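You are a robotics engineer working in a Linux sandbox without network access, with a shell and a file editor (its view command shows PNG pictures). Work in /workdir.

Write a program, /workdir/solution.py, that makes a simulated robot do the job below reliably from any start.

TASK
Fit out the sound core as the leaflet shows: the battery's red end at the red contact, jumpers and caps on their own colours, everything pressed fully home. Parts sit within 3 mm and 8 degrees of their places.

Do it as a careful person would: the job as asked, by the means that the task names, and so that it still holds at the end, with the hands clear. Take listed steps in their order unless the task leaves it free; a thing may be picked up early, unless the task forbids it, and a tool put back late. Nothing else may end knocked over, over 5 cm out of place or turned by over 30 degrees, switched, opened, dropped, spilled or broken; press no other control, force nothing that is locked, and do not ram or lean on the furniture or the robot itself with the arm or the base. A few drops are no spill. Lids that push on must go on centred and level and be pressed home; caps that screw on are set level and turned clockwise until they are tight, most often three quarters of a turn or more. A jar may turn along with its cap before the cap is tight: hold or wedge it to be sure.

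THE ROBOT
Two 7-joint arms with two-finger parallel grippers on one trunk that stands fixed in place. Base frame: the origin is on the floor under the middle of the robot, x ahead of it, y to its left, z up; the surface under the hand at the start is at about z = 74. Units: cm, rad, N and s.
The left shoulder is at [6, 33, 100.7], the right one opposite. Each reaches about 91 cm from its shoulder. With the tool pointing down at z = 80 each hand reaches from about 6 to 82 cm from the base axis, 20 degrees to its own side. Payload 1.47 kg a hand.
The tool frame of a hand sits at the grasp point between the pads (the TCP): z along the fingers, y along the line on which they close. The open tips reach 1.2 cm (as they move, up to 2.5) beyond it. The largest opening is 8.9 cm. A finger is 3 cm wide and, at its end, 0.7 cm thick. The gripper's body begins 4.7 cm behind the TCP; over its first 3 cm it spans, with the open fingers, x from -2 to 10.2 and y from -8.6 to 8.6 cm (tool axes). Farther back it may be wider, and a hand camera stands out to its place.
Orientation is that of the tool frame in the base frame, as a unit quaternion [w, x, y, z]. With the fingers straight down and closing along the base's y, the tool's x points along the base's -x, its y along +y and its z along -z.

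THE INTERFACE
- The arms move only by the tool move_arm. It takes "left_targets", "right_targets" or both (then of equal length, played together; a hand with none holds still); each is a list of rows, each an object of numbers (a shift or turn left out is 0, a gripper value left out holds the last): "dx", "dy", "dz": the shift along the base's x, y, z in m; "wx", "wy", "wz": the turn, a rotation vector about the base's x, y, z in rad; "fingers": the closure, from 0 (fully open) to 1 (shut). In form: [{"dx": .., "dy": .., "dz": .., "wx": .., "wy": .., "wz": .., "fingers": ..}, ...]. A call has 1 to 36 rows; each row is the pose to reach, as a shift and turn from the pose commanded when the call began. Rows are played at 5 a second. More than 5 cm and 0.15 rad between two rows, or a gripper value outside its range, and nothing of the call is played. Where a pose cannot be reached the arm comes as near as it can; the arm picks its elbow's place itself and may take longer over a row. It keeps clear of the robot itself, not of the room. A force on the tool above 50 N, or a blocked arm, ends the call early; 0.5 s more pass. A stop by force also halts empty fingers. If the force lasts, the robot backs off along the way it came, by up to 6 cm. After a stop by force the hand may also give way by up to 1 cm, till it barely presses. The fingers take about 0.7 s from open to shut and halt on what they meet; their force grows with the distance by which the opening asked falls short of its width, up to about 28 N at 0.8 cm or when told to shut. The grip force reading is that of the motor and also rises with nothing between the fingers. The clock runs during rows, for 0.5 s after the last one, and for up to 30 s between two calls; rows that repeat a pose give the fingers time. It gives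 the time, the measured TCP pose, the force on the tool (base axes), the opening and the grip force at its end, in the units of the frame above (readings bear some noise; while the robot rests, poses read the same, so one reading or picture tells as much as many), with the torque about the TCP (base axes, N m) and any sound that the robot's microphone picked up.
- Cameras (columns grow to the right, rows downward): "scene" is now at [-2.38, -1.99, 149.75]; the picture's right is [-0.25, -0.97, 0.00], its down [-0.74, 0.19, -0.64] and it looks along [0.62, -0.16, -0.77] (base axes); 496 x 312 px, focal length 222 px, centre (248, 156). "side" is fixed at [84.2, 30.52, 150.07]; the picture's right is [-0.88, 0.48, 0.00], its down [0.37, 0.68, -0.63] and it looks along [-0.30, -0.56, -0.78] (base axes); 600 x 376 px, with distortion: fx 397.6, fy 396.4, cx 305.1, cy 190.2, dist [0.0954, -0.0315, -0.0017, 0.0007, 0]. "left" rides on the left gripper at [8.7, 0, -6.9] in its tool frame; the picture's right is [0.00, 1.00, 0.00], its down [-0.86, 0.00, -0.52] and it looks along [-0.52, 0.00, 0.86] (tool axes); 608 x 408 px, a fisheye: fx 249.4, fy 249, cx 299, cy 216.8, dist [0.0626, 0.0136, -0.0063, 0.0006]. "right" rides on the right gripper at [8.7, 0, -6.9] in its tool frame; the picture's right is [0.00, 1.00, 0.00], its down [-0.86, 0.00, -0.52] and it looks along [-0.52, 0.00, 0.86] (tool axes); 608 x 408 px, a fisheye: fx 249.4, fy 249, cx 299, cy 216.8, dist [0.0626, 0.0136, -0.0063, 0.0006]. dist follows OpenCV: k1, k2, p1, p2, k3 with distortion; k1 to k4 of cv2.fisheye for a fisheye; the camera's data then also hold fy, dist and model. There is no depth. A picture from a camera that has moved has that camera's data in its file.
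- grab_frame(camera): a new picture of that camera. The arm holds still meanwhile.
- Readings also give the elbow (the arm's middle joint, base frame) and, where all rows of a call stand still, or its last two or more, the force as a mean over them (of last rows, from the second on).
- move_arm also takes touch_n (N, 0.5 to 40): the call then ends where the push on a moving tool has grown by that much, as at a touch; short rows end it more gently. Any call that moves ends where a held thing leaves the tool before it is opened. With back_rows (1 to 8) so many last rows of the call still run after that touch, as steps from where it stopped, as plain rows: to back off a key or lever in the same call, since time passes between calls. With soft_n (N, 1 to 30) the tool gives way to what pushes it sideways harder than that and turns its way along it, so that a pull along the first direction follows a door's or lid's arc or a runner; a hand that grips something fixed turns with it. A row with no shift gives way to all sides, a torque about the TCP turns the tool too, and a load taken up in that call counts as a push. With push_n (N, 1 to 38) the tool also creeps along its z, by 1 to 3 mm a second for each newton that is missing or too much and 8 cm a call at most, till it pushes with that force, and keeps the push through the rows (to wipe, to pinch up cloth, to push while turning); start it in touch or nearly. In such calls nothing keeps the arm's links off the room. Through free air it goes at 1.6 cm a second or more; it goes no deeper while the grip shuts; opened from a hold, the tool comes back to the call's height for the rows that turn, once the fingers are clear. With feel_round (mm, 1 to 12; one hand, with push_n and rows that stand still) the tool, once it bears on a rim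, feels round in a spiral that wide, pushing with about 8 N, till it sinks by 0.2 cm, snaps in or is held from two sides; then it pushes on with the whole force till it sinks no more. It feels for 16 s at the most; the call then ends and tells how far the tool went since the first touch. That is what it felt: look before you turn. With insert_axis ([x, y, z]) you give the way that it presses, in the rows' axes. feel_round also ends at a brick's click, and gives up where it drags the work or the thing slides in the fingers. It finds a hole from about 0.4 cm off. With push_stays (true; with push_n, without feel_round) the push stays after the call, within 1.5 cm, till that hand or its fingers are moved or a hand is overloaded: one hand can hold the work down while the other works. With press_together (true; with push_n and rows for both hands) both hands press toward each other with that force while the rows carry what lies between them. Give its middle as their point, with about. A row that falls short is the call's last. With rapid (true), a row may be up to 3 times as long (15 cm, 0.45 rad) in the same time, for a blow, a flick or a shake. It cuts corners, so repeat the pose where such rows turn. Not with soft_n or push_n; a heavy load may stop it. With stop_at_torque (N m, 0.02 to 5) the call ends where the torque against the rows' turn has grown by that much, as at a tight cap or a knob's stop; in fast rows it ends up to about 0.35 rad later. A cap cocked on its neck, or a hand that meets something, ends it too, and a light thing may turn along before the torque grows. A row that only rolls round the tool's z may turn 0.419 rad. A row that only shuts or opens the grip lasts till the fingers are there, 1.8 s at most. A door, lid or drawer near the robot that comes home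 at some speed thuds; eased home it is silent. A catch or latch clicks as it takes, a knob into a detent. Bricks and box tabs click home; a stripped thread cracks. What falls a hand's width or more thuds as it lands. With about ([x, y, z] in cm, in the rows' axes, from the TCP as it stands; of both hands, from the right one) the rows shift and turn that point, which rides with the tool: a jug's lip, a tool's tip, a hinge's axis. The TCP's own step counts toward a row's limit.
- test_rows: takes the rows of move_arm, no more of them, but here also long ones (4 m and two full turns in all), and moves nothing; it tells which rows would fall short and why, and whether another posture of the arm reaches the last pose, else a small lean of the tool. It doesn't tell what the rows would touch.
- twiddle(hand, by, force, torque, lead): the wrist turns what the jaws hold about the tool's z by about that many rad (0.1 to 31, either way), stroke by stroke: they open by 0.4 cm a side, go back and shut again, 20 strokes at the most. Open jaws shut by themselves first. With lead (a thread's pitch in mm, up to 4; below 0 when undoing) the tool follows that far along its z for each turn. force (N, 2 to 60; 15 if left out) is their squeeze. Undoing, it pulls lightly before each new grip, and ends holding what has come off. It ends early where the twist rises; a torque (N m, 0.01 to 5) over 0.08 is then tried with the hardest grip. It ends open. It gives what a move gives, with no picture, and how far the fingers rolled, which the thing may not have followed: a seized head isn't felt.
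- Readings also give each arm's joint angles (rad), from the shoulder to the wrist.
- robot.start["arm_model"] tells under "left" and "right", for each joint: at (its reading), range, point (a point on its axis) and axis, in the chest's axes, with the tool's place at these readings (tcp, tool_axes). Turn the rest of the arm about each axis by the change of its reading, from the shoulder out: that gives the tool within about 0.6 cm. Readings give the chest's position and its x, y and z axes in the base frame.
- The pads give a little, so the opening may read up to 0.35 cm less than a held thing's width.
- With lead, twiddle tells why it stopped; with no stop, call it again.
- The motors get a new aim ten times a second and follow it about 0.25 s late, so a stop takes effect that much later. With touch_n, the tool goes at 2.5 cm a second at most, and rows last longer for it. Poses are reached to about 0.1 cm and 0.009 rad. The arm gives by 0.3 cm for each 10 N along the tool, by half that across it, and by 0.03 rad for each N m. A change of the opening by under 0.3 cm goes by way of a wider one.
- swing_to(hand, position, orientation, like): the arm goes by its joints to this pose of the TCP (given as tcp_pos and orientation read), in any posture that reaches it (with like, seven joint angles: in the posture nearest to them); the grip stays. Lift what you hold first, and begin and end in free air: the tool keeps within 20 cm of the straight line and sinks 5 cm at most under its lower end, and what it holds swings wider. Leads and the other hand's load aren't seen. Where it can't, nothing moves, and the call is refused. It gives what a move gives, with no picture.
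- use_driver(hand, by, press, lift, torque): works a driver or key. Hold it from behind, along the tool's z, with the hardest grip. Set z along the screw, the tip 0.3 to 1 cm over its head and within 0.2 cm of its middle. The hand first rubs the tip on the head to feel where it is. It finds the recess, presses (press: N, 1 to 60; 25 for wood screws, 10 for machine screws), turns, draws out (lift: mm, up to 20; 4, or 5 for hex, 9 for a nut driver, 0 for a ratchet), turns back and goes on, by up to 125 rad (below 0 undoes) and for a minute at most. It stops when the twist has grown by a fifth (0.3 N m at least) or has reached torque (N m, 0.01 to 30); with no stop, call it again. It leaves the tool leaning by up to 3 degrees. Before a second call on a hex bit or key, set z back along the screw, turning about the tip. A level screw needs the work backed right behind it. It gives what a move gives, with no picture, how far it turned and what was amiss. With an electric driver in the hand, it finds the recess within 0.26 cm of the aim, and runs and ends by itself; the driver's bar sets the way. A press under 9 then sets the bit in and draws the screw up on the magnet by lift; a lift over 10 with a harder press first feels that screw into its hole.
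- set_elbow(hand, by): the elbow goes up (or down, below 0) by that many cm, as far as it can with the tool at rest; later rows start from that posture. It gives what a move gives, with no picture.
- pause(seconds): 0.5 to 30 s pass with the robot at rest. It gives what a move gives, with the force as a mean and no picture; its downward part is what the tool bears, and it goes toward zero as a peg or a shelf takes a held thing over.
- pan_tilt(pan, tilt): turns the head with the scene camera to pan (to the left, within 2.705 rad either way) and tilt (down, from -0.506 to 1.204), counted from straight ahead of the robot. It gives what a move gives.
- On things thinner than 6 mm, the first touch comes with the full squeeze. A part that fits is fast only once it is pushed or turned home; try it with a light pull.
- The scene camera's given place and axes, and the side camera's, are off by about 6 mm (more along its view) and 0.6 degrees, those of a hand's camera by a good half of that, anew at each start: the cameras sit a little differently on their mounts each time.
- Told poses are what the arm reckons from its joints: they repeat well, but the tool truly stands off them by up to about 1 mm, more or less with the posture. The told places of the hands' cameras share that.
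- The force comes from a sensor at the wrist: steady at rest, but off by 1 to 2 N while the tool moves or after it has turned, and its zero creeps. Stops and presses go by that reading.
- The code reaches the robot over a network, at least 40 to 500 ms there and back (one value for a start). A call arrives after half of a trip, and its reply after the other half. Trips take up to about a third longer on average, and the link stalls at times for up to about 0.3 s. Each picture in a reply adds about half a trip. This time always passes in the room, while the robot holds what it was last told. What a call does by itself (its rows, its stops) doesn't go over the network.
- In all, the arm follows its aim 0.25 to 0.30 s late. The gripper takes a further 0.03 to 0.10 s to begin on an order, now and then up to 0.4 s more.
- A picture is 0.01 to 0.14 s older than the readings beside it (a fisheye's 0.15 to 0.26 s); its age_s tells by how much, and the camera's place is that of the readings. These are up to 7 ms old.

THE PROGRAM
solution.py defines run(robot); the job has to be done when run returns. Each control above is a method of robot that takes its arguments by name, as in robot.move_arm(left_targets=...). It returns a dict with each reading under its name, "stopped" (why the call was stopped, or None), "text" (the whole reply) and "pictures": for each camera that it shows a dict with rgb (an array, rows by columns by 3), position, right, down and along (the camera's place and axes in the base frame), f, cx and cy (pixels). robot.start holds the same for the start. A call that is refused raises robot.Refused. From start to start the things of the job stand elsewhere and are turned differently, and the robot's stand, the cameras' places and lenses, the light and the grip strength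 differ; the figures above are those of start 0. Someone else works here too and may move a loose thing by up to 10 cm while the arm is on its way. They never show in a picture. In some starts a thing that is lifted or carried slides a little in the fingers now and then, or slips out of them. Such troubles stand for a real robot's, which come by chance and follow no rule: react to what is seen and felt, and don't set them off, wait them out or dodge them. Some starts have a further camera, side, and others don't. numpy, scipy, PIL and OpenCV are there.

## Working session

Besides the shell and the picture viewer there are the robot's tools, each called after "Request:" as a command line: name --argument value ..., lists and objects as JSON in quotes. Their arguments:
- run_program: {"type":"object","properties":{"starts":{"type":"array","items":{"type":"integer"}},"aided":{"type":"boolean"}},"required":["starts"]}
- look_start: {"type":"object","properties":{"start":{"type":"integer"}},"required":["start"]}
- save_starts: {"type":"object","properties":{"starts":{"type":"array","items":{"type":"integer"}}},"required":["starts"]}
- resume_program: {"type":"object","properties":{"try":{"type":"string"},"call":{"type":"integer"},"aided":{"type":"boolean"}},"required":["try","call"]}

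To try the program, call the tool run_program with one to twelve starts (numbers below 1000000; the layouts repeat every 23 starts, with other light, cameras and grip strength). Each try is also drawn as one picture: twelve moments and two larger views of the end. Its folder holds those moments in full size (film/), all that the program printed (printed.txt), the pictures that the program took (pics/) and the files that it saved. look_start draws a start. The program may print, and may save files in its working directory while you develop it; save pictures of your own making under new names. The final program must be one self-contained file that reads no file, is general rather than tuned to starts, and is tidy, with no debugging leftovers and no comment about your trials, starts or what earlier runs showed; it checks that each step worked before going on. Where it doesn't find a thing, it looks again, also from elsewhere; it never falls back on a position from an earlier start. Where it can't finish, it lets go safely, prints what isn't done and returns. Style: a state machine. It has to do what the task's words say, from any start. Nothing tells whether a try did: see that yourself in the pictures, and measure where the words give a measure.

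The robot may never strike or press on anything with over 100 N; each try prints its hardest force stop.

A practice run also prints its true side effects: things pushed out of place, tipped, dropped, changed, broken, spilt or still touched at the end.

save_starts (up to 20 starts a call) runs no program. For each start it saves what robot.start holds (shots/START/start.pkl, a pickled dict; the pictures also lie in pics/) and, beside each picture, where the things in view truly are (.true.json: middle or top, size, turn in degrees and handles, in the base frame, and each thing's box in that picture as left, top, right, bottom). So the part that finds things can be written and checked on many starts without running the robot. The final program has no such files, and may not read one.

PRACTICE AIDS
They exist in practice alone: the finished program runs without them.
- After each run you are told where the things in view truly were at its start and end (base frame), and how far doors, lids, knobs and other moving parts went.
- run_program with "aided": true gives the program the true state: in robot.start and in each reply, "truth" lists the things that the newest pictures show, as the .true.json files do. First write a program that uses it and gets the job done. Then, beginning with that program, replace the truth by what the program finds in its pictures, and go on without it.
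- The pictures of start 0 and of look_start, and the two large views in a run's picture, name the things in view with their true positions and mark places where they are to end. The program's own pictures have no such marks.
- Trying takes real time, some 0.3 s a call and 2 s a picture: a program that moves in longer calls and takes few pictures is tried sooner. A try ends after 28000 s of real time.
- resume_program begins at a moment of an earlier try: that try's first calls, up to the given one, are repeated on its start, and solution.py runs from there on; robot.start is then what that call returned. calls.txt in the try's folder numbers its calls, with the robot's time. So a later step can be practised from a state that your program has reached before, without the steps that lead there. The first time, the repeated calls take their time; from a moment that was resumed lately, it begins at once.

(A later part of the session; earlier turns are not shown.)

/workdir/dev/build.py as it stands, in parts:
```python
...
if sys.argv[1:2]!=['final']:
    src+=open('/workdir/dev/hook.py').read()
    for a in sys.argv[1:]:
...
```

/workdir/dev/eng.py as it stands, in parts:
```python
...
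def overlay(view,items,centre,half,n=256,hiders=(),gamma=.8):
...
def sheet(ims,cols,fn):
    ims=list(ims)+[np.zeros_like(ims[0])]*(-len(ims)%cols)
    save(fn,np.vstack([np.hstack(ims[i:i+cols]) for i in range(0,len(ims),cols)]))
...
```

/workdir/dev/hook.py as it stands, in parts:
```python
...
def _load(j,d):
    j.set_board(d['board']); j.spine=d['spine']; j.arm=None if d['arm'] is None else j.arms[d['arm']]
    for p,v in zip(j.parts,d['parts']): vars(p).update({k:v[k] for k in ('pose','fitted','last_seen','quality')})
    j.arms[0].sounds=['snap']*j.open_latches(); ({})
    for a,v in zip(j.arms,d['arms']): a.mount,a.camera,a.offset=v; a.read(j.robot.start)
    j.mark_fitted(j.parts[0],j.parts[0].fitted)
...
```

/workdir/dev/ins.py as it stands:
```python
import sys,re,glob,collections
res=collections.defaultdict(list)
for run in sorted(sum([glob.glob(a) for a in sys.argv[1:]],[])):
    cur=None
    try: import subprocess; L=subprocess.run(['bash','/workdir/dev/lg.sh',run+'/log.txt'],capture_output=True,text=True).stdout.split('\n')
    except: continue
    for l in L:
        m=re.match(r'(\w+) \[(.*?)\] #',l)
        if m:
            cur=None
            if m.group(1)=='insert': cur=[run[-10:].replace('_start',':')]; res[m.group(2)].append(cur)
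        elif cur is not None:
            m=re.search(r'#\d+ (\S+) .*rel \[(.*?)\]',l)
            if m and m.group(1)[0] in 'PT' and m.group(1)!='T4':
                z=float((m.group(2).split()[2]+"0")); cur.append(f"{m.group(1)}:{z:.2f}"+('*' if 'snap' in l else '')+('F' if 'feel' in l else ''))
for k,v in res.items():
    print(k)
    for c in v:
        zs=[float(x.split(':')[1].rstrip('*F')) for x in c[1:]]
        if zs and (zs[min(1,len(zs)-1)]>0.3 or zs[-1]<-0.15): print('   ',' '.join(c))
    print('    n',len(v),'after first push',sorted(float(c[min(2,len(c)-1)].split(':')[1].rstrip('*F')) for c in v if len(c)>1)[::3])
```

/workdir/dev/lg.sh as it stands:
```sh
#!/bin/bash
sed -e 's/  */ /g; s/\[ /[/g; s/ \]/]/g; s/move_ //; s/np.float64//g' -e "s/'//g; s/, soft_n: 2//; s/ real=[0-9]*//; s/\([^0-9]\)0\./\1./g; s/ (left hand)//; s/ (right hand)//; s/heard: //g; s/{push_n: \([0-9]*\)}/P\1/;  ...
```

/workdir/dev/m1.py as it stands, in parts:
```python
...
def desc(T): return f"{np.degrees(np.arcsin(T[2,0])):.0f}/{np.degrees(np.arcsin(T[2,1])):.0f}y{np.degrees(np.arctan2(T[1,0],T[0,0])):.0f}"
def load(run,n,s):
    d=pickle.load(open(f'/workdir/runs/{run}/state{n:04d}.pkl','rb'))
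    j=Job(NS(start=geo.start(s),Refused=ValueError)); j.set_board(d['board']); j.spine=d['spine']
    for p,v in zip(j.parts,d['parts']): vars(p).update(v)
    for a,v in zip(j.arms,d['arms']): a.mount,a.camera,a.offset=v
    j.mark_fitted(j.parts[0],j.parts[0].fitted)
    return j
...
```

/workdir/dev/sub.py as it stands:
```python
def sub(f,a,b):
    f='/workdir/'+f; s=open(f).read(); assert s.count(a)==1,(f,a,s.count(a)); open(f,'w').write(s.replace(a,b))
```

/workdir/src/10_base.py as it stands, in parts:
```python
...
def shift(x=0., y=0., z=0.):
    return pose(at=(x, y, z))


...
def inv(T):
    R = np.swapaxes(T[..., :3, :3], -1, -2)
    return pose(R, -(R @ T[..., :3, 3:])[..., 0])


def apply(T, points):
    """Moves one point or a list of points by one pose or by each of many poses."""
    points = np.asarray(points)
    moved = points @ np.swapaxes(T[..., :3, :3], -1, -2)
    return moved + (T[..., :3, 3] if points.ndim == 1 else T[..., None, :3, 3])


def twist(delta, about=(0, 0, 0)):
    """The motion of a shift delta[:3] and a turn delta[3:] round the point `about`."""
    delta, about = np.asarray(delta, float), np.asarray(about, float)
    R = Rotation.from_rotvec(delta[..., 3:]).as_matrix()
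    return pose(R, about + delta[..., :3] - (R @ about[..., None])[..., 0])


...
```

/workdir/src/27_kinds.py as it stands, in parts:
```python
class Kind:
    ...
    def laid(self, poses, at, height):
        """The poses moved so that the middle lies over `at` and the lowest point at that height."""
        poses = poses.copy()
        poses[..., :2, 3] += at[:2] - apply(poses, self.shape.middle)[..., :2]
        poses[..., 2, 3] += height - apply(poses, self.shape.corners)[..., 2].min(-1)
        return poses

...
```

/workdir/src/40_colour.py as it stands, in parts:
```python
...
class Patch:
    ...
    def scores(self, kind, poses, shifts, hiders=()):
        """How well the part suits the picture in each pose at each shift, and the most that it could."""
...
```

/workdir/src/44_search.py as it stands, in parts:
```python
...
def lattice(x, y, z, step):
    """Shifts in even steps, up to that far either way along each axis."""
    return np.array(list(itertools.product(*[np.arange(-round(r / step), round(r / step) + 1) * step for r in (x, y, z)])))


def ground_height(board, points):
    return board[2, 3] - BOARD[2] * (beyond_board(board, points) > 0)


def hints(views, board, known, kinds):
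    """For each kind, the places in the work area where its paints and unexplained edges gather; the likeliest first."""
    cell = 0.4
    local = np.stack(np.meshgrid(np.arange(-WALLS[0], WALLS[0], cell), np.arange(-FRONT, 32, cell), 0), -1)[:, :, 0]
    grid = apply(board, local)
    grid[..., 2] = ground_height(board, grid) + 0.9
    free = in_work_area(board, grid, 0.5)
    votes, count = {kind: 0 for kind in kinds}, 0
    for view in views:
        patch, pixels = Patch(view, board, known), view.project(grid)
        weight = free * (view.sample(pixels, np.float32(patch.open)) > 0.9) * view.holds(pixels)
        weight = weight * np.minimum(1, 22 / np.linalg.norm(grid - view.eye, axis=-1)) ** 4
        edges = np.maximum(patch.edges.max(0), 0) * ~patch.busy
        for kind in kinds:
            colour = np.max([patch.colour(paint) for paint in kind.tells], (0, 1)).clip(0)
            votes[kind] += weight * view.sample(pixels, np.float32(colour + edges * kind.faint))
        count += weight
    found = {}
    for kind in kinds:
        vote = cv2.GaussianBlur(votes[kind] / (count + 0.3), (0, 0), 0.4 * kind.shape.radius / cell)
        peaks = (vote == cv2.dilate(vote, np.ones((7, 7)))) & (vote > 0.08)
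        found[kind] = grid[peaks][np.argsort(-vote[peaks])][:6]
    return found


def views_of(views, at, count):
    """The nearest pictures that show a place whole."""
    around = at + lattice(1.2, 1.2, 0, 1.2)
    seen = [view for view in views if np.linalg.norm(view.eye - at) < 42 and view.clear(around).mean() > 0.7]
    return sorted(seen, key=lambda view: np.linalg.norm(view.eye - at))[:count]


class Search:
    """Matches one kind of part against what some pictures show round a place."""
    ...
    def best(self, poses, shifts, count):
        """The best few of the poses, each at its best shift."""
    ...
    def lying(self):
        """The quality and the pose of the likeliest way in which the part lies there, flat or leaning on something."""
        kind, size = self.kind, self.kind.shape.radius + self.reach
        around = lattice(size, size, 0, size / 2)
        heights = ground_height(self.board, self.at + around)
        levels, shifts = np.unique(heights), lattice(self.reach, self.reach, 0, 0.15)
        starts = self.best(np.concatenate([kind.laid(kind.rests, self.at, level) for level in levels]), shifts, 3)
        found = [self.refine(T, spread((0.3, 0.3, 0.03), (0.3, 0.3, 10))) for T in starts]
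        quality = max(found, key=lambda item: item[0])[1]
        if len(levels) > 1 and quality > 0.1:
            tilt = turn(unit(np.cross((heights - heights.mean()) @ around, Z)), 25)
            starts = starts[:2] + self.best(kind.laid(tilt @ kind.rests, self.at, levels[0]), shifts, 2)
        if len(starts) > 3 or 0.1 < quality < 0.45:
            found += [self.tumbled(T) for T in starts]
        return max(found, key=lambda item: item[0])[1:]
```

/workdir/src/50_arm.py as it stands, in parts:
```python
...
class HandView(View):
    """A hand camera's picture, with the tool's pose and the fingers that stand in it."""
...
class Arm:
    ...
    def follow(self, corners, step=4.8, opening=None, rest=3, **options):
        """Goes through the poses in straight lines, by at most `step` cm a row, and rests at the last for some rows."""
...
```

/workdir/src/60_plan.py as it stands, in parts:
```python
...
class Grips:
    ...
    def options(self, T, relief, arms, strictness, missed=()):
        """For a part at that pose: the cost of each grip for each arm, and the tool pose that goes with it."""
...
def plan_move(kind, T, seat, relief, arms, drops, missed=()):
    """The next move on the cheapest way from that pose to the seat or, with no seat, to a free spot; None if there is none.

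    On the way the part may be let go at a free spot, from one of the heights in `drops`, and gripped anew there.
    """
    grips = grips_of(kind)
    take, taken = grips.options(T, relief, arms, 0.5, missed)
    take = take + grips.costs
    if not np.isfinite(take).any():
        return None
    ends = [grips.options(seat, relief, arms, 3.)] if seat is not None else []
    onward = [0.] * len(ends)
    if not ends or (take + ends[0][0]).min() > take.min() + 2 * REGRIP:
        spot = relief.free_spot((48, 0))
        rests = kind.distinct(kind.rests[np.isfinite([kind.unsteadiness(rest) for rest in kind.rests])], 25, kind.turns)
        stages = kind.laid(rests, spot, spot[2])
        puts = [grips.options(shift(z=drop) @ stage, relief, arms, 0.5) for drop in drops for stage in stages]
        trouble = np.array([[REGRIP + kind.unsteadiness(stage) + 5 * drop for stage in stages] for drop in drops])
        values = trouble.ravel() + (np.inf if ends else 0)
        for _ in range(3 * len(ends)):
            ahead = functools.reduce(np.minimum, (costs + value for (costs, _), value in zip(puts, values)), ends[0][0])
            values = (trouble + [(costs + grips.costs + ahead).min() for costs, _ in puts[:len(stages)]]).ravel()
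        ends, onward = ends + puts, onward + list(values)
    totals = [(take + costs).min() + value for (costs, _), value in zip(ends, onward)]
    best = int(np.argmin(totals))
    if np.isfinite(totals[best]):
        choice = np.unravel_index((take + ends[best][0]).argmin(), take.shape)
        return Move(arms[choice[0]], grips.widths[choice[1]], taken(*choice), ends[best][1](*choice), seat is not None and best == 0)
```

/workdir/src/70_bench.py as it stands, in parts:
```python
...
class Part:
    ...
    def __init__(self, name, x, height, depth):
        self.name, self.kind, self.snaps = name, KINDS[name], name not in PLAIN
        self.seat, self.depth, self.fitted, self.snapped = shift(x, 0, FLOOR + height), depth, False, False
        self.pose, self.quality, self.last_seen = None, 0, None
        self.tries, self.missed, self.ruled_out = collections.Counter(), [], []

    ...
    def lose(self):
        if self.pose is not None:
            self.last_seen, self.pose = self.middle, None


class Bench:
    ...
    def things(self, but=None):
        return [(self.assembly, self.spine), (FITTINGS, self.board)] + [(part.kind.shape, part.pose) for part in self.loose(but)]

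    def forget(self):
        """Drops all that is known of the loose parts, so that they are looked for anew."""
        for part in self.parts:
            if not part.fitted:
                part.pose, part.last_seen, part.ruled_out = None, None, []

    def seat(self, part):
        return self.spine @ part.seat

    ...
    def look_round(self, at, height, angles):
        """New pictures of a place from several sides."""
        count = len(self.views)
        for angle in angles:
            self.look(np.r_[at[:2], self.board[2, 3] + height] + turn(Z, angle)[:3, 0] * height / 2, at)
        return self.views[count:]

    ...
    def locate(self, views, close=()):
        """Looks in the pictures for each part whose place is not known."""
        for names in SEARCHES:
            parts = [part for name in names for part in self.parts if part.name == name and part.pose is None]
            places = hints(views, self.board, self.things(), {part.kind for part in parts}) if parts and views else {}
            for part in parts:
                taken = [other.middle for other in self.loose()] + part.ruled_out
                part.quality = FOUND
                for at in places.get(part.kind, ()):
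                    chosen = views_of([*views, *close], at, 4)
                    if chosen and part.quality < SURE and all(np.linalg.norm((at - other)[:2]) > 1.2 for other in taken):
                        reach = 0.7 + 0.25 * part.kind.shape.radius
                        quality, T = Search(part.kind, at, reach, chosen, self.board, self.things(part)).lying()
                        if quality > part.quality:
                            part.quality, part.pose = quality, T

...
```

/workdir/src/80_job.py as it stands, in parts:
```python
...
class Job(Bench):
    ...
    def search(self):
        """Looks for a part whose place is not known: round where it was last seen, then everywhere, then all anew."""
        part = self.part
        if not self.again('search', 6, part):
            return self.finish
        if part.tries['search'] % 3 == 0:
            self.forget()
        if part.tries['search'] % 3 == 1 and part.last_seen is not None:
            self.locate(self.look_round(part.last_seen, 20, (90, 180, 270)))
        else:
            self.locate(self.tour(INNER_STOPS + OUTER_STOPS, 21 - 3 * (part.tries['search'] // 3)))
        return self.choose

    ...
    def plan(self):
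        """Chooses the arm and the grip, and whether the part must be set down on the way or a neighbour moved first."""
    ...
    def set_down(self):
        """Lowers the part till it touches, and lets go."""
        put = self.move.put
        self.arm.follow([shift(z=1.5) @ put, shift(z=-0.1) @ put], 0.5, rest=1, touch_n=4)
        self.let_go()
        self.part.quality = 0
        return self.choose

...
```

```bash
cd /workdir/runs; sed -i 's/z=float(m.group(2).split()\[2\])/z=float((m.group(2).split()[2]+"0"))/' ../dev/ins.py; python ../dev/ins.py '019_*' '020_*' '021_*' | cut -c1-150 | head -90
```

```text
speaker
    019:8 T3:-0.09 P7:-0.16
    n 16 after first push [-0.16, -0.07, -0.03, -0.02, 0.0, 0.11]
battery
    019:0 T3:0.55 P5:0.46 P7:0.43 P9:0.39 P11:0.34 P13:-0.15*
    19:11 T3:0.71 P5:0.67 P7:0.62 P9:0.58 P11:0.28 P13:0.03*
    19:13 T3:0.64 P5:0.57 P7:0.52 P9:0.47 P11:0.22 P13:-0.03*
    19:15 T3:0.63 P5:0.59 P7:0.56 P9:0.54 P11:0.43 P13:0.20 P16:0.17
    19:18 T3:0.59 P5:0.55 P7:0.50 P9:0.43 P11:0.38 P13:-0.09*
    019:8 T3:0.62 P5:0.58 P7:0.54 P9:0.49 P11:0.42 P13:-0.09*
    019:9 T3:1.26 P5:0.68 P7:0.49 P9:0.45 P11:0.40 P13:0.09 P16:0.00*
    21:14 T3:0.52 P5:0.48 P7:0.46 P9:0.42 P11:0.15 P13:-0.14*
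    21:16 T3:0.38 P5:0.33 P7:0.29 P9:0.24 P11:0.21 P13:-0.24*
    21:17 T3:0.66 P5:0.60 P7:0.52 P9:0.45 P11:0.24 P13:-0.08*
    21:19 T3:0.56 P5:0.51 P7:0.45 P9:0.40 P11:0.02 P13:-0.14*
    21:20 T3:0.65 P5:0.59 P7:0.55 P9:0.50 P11:0.20 P13:0.04*
    21:21 T3:0.74 P5:0.65 P7:0.59 P9:0.51 P11:0.46 P13:0.01*
    021:6 T3:0.66 P5:0.61 P7:0.58 P9:0.51 P11:0.22 P13:0.01*
    021:9 T3:0.57 P5:0.52 P7:0.46 P9:0.41 P11:0.10 P13:-0.11*
    n 15 after first push [0.33, 0.51, 0.57, 0.59, 0.65]
clip
    n 30 after first push [-0.07, -0.03, 0.01, 0.02, 0.03, 0.04, 0.05, 0.05, 0.06, 0.08]
sound card
    n 15 after first push [-0.1, 0.05, 0.07, 0.09, 0.11]
switch block
    019:8 T3:-0.07 P5:-0.18*
    n 15 after first push [-0.18, -0.06, -0.04, -0.01, 0.01]
red jumper
    21:19 T3:0.64 P5:0.59 P7:0.59 P9:0.56 P11:0.52 P13:0.46 P16:-0.32
    n 15 after first push [-0.02, 0.0, 0.01, 0.04, 0.07]
white jumper
    n 14 after first push [0.02, 0.06, 0.08, 0.09, 0.12]
cutoff pin
    019:0 T3:0.70 P5:0.58 P7:0.46 P9:0.06* P11:0.05
    19:11 T3:0.61 P5:0.50 P7:0.43 P9:0.06*
    19:13 T3:0.66 P5:0.56 P7:0.45 P9:0.16*
    19:15 T3:0.63 P5:0.52 P7:0.42 P9:0.07* P11:-0.02
    19:18 T3:0.63 P5:0.51 P7:0.40 P9:0.18 P11:-0.04*
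    019:8 T3:0.66 P5:0.51 P7:0.46 P9:0.03*
    019:9 T3:0.61 P5:0.50 P7:0.43 P9:0.16 P11:-0.01*
    21:14 T3:0.63 P5:0.51 P7:0.40 P9:0.17 P11:-0.03*
    21:16 T3:0.67 P5:0.56 P7:0.47 P9:0.19 P11:0.04*
    21:17 T3:0.58 P5:0.44 P7:0.40 P9:0.04*
    21:20 T3:0.68 P5:0.57 P7:0.47 P9:0.22 P11:0.03*
    21:21 T3:0.63 P5:0.49 P7:0.41 P9:0.09*
    021:6 T3:0.65 P5:0.55 P7:0.48 P9:0.12*
    021:9 T3:0.71 P5:0.59 P7:0.52 P9:0.17*
    n 14 after first push [0.44, 0.5, 0.51, 0.56, 0.58]
orange cap
    n 14 after first push [0.07, 0.15, 0.17, 0.2, 0.23]
blue cap
    n 14 after first push [0.08, 0.14, 0.15, 0.18, 0.21]
crystal
    n 14 after first push [-0.15, -0.05, -0.04, 0.01, 0.06]
light module
    n 14 after first push [-0.11, -0.07, -0.06, -0.03, 0.01]
lens
    n 14 after first push [-0.07, -0.02, -0.01, 0.02, 0.05]
cage
    21:17 T3:0.77 P5:0.77 P7:0.76 P9:0.74 P11:0.71 P13:0.64 P16:0.59
    021:6 T3:0.75 P5:0.75 P7:0.74 P9:0.71 P11:0.67 P13:0.12 P16:-0.01*
    n 14 after first push [-0.14, -0.07, -0.01, 0.01, 0.75]
```

```bash
cd /workdir/runs; for f in 01[6-9]_*/log.txt 02*/log.txt; do grep -H -B3 -E "MISHAP" $f | grep -E "MISHAP|^[^ ]*-(carry|align|pick|insert)" | sed 's/log.txt.//; s/the commanded pose is now the measured one//; s/real=.*//' | cut -c1-170; done | grep -A1 -E "carry|align|pick|insert" | grep -v '^--' | paste - - | sed 's/[0-9]*_start[0-9]*\/   MISHAP//' | cut -c1-200
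```

```text
017_start0/pick [orange cap] #198 t=430 	 the left hand did not get to its goal
017_start4/pick [cutoff pin] #225 t=556 	 the fingers did not get hold of the cutoff pin
019_start15/align [light module] #368 t=794 	 the light module has slid in the fingers
019_start18/align [orange cap] #235 t=475 	 the orange cap has slid in the fingers
019_start6/carry [battery] #66 t=156 	 the right hand did not get to its goal
019_start8/carry [red jumper] #147 t=303 	 the left hand did not get to its goal
021_start14/carry [white jumper] #236 t=550 	 the right hand did not get to its goal (stopped in row 12 (right hand): the held thing left the tool; )
021_start14/carry [orange cap] #305 t=698 	 the right hand did not get to its goal (stopped in row 7 (right hand): the held thing left the tool; )
021_start16/pick [sound card] #130 t=315 	 the fingers did not get hold of the sound card
021_start19/pick [sound card] #112 t=221 	 the fingers did not get hold of the sound card
021_start19/carry [switch block] #170 t=360 	 the right hand did not get to its goal (stopped in row 3 (right hand): the held thing left the tool; )
021_start21/pick [blue cap] #218 t=426 	 the fingers did not get hold of the blue cap
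021_start6/carry [cage] #308 t=675 	 the right hand did not get to its goal (stopped in row 10 (right hand): the held thing left the tool; )
021_start6/pick [cage] #320 t=704 	 the fingers did not get hold of the cage
021_start9/carry [battery] #84 t=223 	 the left hand did not get to its goal (stopped in row 2 (left hand): the held thing left the tool; )
021_start9/carry [clip] #136 t=329 	 the left hand did not get to its goal (stopped in row 14 (left hand): the held thing left the tool; )
```

```bash
cd /workdir/runs; for r in 16:128:140 19:110:121 21:215:226 6:318:329; do IFS=: read s a b <<< $r; echo == $s; bash ../dev/lg.sh 021_start$s/log.txt | awk -v a=$a -v b=$b '{if(match($0,/#[0-9]+/)){n=substr($0,RSTART+1,RLENGTH-1)+0}; if(n>=a&&n<=b+8)print substr($0,1,140)}' | head -16; done; echo; bash ../dev/lg.sh 021_start17/log.txt | grep -A16 "^insert .cage" | cut -c1-150 | head -24
```

```text
== 16
 #130 seated q.47 h.03 true [.08 .02 -.03] -91.0 0
plan [sound card] #130 t=315
 left 2.36 -0/-32y-89 > -0/0y-90 True
pick [sound card] #130 t=315
 #134 T5 F [. .2 .3] o 2.99 
 #135 G F [.1 -.3 .2] o .0 
 MISHAP the fingers did not get hold of the sound card
recover [sound card] #135 t=333
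 #136 G F [-.2 -.2 .1] o 2.99 
inspect [sound card] #136 t=334
 q [-.16]
search [sound card] #145 t=357
 #147 swing {hand: left} F [-.1 -.4 -.3] o 8.88 q [-.1 .51 .85 1.93 .27 .73 -1.03] > [.57 .3 .04 2.04 .92 .77 -1.63] 
 q [.57] missing []
== 19
 #112 seated q.43 h.02 true [.1 .12 -.02] 90.0 0
plan [sound card] #112 t=221
 left 2.36 16/-10y35 > 30/0y-90 True
pick [sound card] #112 t=221
 #116 T5 F [-.4 .1 -.1] o 2.95 
 #117 G F [-.5 .1 .2] o .0 
 MISHAP the fingers did not get hold of the sound card
recover [sound card] #117 t=234
 #118 G F [-.4 -.1 .2] o 3.0 
inspect [sound card] #118 t=236
 q [-.22]
search [sound card] #124 t=247
 #126 swing {hand: left} F [. .2 .3] o 8.88 q [-.19 1.02 .87 1.05 -.62 1.34 -.15] > [.18 .86 . 1.03 .23 1.3 -.74] 
 q [.51, .22, .24, .16, .18, .02, .06] missing [cutoff pin]
== 21
 #215 G F [-.2 -.6 .7] o 2.21 rel [.02 .03 -.03] .4d snap
 #216 G F [-.1 .1 -.3] o 2.8 rel [. .01 -.05] .6d 
plan [blue cap] #218 t=426
 right 1.5 -0/0y-13 > 0/-0y90 True
pick [blue cap] #218 t=426
 #221 T5 F [. -.1 .2] o 2.07 
 #222 G F [-.5 -.1 .3] o .0 
 MISHAP the fingers did not get hold of the blue cap
recover [blue cap] #222 t=436
 #223 G F [-.1 -.3 .2] o 2.07 
inspect [blue cap] #223 t=438
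 q [-.26]
search [blue cap] #230 t=451
 q [.76] missing []
== 6
plan [cage] #320 t=704
 right 2.8 -13/-0y155 > -15/0y120 False
pick [cage] #320 t=704
 #325 T5 F [.2 .1 .6] o 3.38 TOUCH
 MISHAP the fingers did not get hold of the cage
recover [cage] #325 t=725
search [cage] #325 t=725
 #330 swing {hand: left} F [-.1 .7 -.4] o 8.89 q [-.48 -.24 .69 1.83 .07 1.45 .25] > [.4 -.05 .1 1.89 -.11 1.24 .58] 

insert [cage] #347 t=857
 #348 T4 F [. . -.3] o 2.76 rel [-.02 .01 .96] .3d 
 #349 T3 F [. .1 .4] o 2.76 rel [.02 .02 .77] .3d TOUCH
 #350 P5 F [-1.4 -.1 4.] o 2.76 rel [.02 .05 .77] .3d 
 #351 P7 F [-1.3 -.3 7.] o 2.76 rel [.01 .06 .76] .2d 
 #352 P9 F [-1.5 .5 8.9] o 2.76 rel [-.03 .07 .74] .3d 
 #353 P11 F [-1.9 .4 10.6] o 2.76 rel [-.05 .1 .71] .3d 
 #354 P13 F [-1.5 1.6 11.6] o 2.76 rel [-.17 .16 .64] .5d 
 #355 P16 F [-1.2 1.1 15.] o 2.79 rel [-.2 .19 .59] .4d 
 #356 {push_n: 12, feel_round: 3} F [-.5 -.5 1.2] o 2.79 rel [-.14 .08 .11] 1.3d STOP stopped in row 6: it sank and bears again, or is held from two s
 #357 G F [.4 -.1 -.2] o 3.35 rel [-.14 .08 .11] 1.3d 
check [cage] #357 t=881
 spine a.54 [-.07 .14 -.01] [. .1 .5]
 #360 seated q.44 h.11 true [.04 -.08 .17] 74.0 0
tamp [cage] #360 t=885
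 press_on cage 8.6
 #362 T3 F [.1 -.3 1.3] o .0 rel [.05 .04 .21] .1d TOUCH
```

```bash
cd /workdir/dev; export OMP_NUM_THREADS=1 OPENBLAS_NUM_THREADS=1; python - <<'E'
from sub import sub
sub('src/60_plan.py',"stages = kind.laid(rests, spot, spot[2])\n        puts = [grips.options(shift(z=drop) @ stage, relief, arms, 0.5) for","stages = kind.laid(rests, spot, spot[2] - 0.1)\n        puts = [grips.options(shift(z=drop) @ stage, relief, arms, 0.5, missed) for")
sub('src/80_job.py',"self.arm.follow([shift(z=1.5) @ put, shift(z=-0.1) @ put], 0.5, rest=1, touch_n=4)","self.arm.follow([shift(z=1.5) @ put, put], 0.5, rest=1, touch_n=4)")
sub('src/44_search.py','''def hints(views''','''def over_spine(board, points):
    return (np.abs(apply(inv(board), points)[..., :2]) < (16.5, 2.6)).all(-1)


def hints(views''')
sub('src/44_search.py',"ground_height(board, grid) + 0.9\n","ground_height(board, grid) + 0.9 + 1.6 * over_spine(board, grid)\n")
sub('src/44_search.py','''        if len(levels) > 1 and quality > 0.1:
''','''        if over_spine(self.board, self.at):
            tilted = twist(np.c_[np.zeros((5, 3)), lattice(0.4, 0.4, 0, 0.4)[::2]])[:, None] @ kind.rests
            starts = self.best(kind.laid(np.concatenate(tilted), self.at, levels[-1] + 1.6), lattice(self.reach, self.reach, 1.6, 0.25), 5)
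        elif len(levels) > 1 and quality > 0.1:
''')
sub('src/70_bench.py','''                for at in places.get(part.kind, ()):
                    chosen''','''                for at in [*places.get(part.kind, ()), *part.last_seen]:
                    if over_spine(self.board, at) and not part.tries['search']:
                        continue
                    chosen''')
sub('src/70_bench.py',"self.pose, self.quality, self.last_seen = None, 0, None","self.pose, self.quality, self.last_seen = None, 0, []")
sub('src/70_bench.py',"self.last_seen, self.pose = self.middle, None","self.last_seen, self.pose = [self.middle], None")
sub('src/70_bench.py',"part.pose, part.last_seen, part.ruled_out = None, None, []","part.pose, part.last_seen, part.ruled_out = None, [], []")
sub('src/80_job.py','''and part.last_seen is not None:
            self.locate(self.look_round(part.last_seen, 20, (90, 180, 270)))''','''and part.last_seen:
            self.locate(self.look_round(*part.last_seen, 20, (90, 180, 270)))''')
sub('dev/hook.py',"for k in ('pose','fitted','last_seen','quality')})","for k in ('pose','fitted','quality')}); p.last_seen=v['last_seen'] if type(v['last_seen']) is list else [] if v['last_seen'] is None else [v['last_seen']]")
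E
cat geo.py | head -30; cat ../runs/021_start19/pics/254_left.json | head -c 900; sed -n 1,60p ../src/30_view.py
```

```text
import numpy as np, json, cv2, pickle
def load(path):
    d=json.load(open(path.replace('.png','.json')))
    for k in ('position','right','down','along','dist'):
        if k in d: d[k]=np.array(d[k],float)
    d['rgb']=cv2.imread(path)[:,:,::-1].copy()
    return d
def Rc(p): return np.array([p['right'],p['down'],p['along']],float)
def project(p,X):
    X=np.asarray(X,float); c=(X-p['position'])@Rc(p).T
    fx=p['f']; fy=p.get('fy',fx)
    if p.get('model')=='fisheye':
        r=np.hypot(c[...,0],c[...,1]); th=np.arctan2(r,c[...,2]); k=p['dist']; t2=th*th
        td=th*(1+t2*(k[0]+t2*(k[1]+t2*(k[2]+t2*k[3])))); s=td/np.maximum(r,1e-9)
        return np.stack([p['cx']+fx*s*c[...,0],p['cy']+fy*s*c[...,1]],-1)
    x=c[...,0]/c[...,2]; y=c[...,1]/c[...,2]
    if p.get('model')=='radial':
        k1,k2,p1,p2,k3=p['dist']; r2=x*x+y*y; s=1+r2*(k1+r2*(k2+r2*k3))
        x,y=x*s+2*p1*x*y+p2*(r2+2*x*x), y*s+p1*(r2+2*y*y)+2*p2*x*y
    return np.stack([p['cx']+fx*x,p['cy']+fy*y],-1)
def rays(p,uv):
    uv=np.asarray(uv,float); fx=p['f']; fy=p.get('fy',fx)
    x=(uv[...,0]-p['cx'])/fx; y=(uv[...,1]-p['cy'])/fy
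    if p.get('model')=='fisheye':
        td=np.hypot(x,y); th=td.copy(); k=p['dist']
        for _ in range(8):
            t2=th*th
            th=th-(th*(1+t2*(k[0]+t2*(k[1]+t2*(k[2]+t2*k[3]))))-td)/(1+t2*(3*k[0]+t2*(5*k[1]+t2*(7*k[2]+t2*9*k[3]))))
        s=np.sin(th)/np.maximum(td,1e-9); c=np.stack([x*s,y*s,np.cos(th)],-1)
    else:
{"position": [46.43, 1.02, 89.81], "right": [1.0, 0.0059, -0.0055], "down": [0.0079, -0.8565, 0.5161], "along": [-0.0017, -0.5161, -0.8565], "f": 249.4, "cx": 299.0, "cy": 216.8, "fy": 249.0, "dist": [0.0626, 0.0136, -0.0063, 0.0006], "model": "fisheye", "age_s": 0.22}
# ---------------------------------------------------------------- pictures

class View:
    """One picture with its camera."""

    def __init__(self, picture):
        self.rgb = np.asarray(picture['rgb'], np.float32)
        self.focal = np.array([picture['f'], picture.get('fy', picture['f'])])
        self.centre = np.array([picture['cx'], picture['cy']])
        self.fisheye = picture.get('model') == 'fisheye'
        self.dist = picture.get('dist')
        axes = np.array([picture['right'], picture['down'], picture['along']], float).T
        self.told = pose(Rotation.from_matrix(axes).as_matrix(), picture['position'])
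        self.pose, self.eye, self.hiders, self.light = self.told, self.told[:3, 3], [], None

    def project(self, points):
        c = (points - self.eye) @ self.pose[:3, :3]
        if not self.fisheye:
            return self.centre + self.focal * c[..., :2] / np.maximum(c[..., 2:], 1e-3)
        r = np.maximum(np.hypot(c[..., 0], c[..., 1]), 1e-9)
        return self.centre + self.focal * c[..., :2] * (self.bend(np.arctan2(r, c[..., 2])) / r)[..., None]

    def bend(self, angle):
        k, square = self.dist, angle * angle
        return angle * (1 + square * (k[0] + square * (k[1] + square * (k[2] + square * k[3]))))

    def rays(self, pixels):
        """The direction in which each pixel of a fisheye looks."""
        flat = (pixels - self.centre) / self.focal
        r, angles = np.maximum(np.linalg.norm(flat, axis=-1, keepdims=True), 1e-9), np.linspace(0, 1.5, 200)
        angle = np.interp(r, self.bend(angles), angles)
        return np.concatenate([flat / r * np.sin(angle), np.cos(angle)], -1) @ self.pose[:3, :3].T

    def holds(self, pixels, border=6):
        """Whether pixels lie in the picture, inside the lens circle and off the gripper's housing."""
        u, v = pixels[..., 0], pixels[..., 1]
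        height, width = self.rgb.shape[:2]
        inside = (u > border) & (v > border) & (u < width - border) & (v < height - border)
        if self.fisheye:
            inside &= np.hypot(u - self.centre[0], v - self.centre[1]) < 1.12 * self.focal[0] - border
            inside &= v < self.centre[1] + 0.58 * self.focal[1] - border
        return inside

    def sample(self, pixels, image=None):
        flat = pixels.reshape(len(pixels), -1, 2).astype(np.float32)
        image = self.rgb if image is None else image
        found = cv2.remap(image, flat, None, cv2.INTER_CUBIC, borderMode=cv2.BORDER_REPLICATE)
        return found.reshape(pixels.shape[:-1] + image.shape[2:])

    def clear(self, points, hiders=()):
        """Which points show in the picture, with the fingers and the given shapes in the way."""
        seen = self.holds(self.project(points))
        for shape, T in itertools.chain(self.hiders, hiders):
            back = inv(T)
            seen[seen] = ~shape.hides(apply(back, self.eye), apply(back, points[seen]), 0.06)
        return seen


class Edges:
```

```bash
cd /workdir/dev; export OMP_NUM_THREADS=1 OPENBLAS_NUM_THREADS=1; cat >> m1.py <<'E'
def views(j,run,calls,opening=8.88):
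    R='/workdir/runs/'+run; g=[int(l.split()[0]) for l in open(R+'/calls.txt') if 'grab_frame' in l]
    p=[f for f in sorted(glob.glob(R+'/pics/*.png')) if '/000_' not in f]
    return [HandView(geo.load(f),j.arms['right' in f[-10:]],opening) for c,f in zip(g,p) if c in calls]
E
sed -i "s/for p,v in zip(j.parts,d\['parts'\]): vars(p).update(v)/for p,v in zip(j.parts,d['parts']): vars(p).update(v); p.last_seen=p.last_seen if type(p.last_seen) is list else [] if p.last_seen is None else [p.last_seen]/" m1.py
cat > m3.py <<'E'
from m1 import *
j=load('021_start19',252,19); p=j.parts[6]; V=views(j,'021_start19',[254,256,258]); p.tries['search']=1
print(apply(inv(j.spine),p.last_seen[0]),apply(inv(j.spine),hints(V,j.board,j.things(),{p.kind})[p.kind]))
t=time.time(); j.locate(V); print(time.time()-t,p.quality)
if p.pose is not None:
    print(apply(inv(j.seat(p)),p.middle)-p.kind.shape.middle,desc(inv(j.seat(p))@p.pose))
    sheet([overlay(v,[(p.kind.shape,p.pose)],p.middle,3) for v in V],3,'/workdir/pics/a.png')
    j.part=p; j.plan(); m=j.move; print(m and (desc(m.take),desc(m.put),m.seats))
# false positives on the spine
V=views(j,'021_start19',range(259,312)); print(len(V))
for q in j.parts[2:3]+j.parts[7:]:
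    q0=q.pose; H=[h for h in hints(V,j.board,j.things(),{q.kind})[q.kind] if over_spine(j.board,h)]; t=time.time()
    print(q.name,len(H),[round(Search(q.kind,at,1,views_of(V,at,4),j.board,j.things(q)).lying()[0],2) for at in H+[apply(j.seat(q),q.kind.shape.middle)]],f'{time.time()-t:.0f}s',flush=True)
E
python m3.py
```

```text
[-3.991  0.003  2.963] [[-2.713 -0.119  2.448]]
5.251291036605835 0.40116268798587446
[0.174 0.049 0.266] -1/-30y179
('-15/-1y179', '15/0y-0', True)
24
clip 0 [np.float64(0.38)] 3s
white jumper 0 [np.float64(0.18)] 3s
cutoff pin 0 [np.float64(0.25)] 2s
orange cap 0 [np.float64(0.33)] 2s
blue cap 0 [np.float64(0.32)] 2s
crystal 0 [np.float64(0.02)] 2s
light module 0 [np.float64(0.0)] 2s
lens 1 [np.float64(0.06), np.float64(0.01)] 4s
cage 0 [np.float64(-0.03)] 6s
```

```bash
cd /workdir/dev; export OMP_NUM_THREADS=1 OPENBLAS_NUM_THREADS=1; cat > m3.py <<'E'
from m1 import *
def both(S):
    q,T=S.lying(); sc,most=np.sum([[v.item() for v in p.scores(S.kind,T[None],np.zeros((1,3)),S.near)] for p in S.patches],0)
    return f'q{q:.2f} s{sc/most:.2f} {apply(inv(j.spine),apply(T,S.kind.shape.middle)).round(1)}'
j=load('021_start19',252,19); p=j.parts[6]
for V in (views(j,'021_start19',[254,256,258]),views(j,'021_start19',[247,252]),views(j,'021_start19',range(259,312))):
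    at=p.last_seen[0]; print('true',both(Search(p.kind,at,1,views_of(V,at,4),j.board,j.things(p))))
    for q in j.parts[2:3]+j.parts[7:11]:
        at=apply(j.seat(q),q.kind.shape.middle); print('  ',q.name,both(Search(q.kind,at,1,views_of(V,at,4),j.board,j.things(q))))
E
python m3.py
```

```text
true q0.40 s0.18 [-3.8  0.   3.1]
   clip q0.40 s0.15 [-11.    0.1   1.8]
   white jumper q0.23 s-0.08 [-1.   0.4  2. ]
   cutoff pin q0.25 s-0.01 [1.3 0.1 1. ]
   orange cap q0.45 s0.26 [3.7 0.1 1.8]
   blue cap q0.37 s0.18 [5.9 0.2 1.7]
true q0.45 s0.23 [-3.9 -0.   2.9]
   clip q0.46 s0.17 [-11.1   0.    1.5]
   white jumper q0.32 s-0.04 [-1.2 -0.1  1.9]
   cutoff pin q0.23 s0.06 [1.8 0.  3.3]
   orange cap q0.38 s0.17 [3.7 0.1 1.6]
   blue cap q0.31 s0.00 [5.6 0.1 2.1]
true q0.39 s0.21 [-3.8  0.1  3. ]
   clip q0.38 s0.14 [-11.    0.1   1.7]
   white jumper q0.18 s-0.08 [-1.   0.   2.6]
   cutoff pin q0.25 s0.00 [1.4 0.2 0.9]
   orange cap q0.33 s0.10 [3.7 0.2 1.7]
   blue cap q0.32 s0.09 [5.9 0.2 1.7]
```

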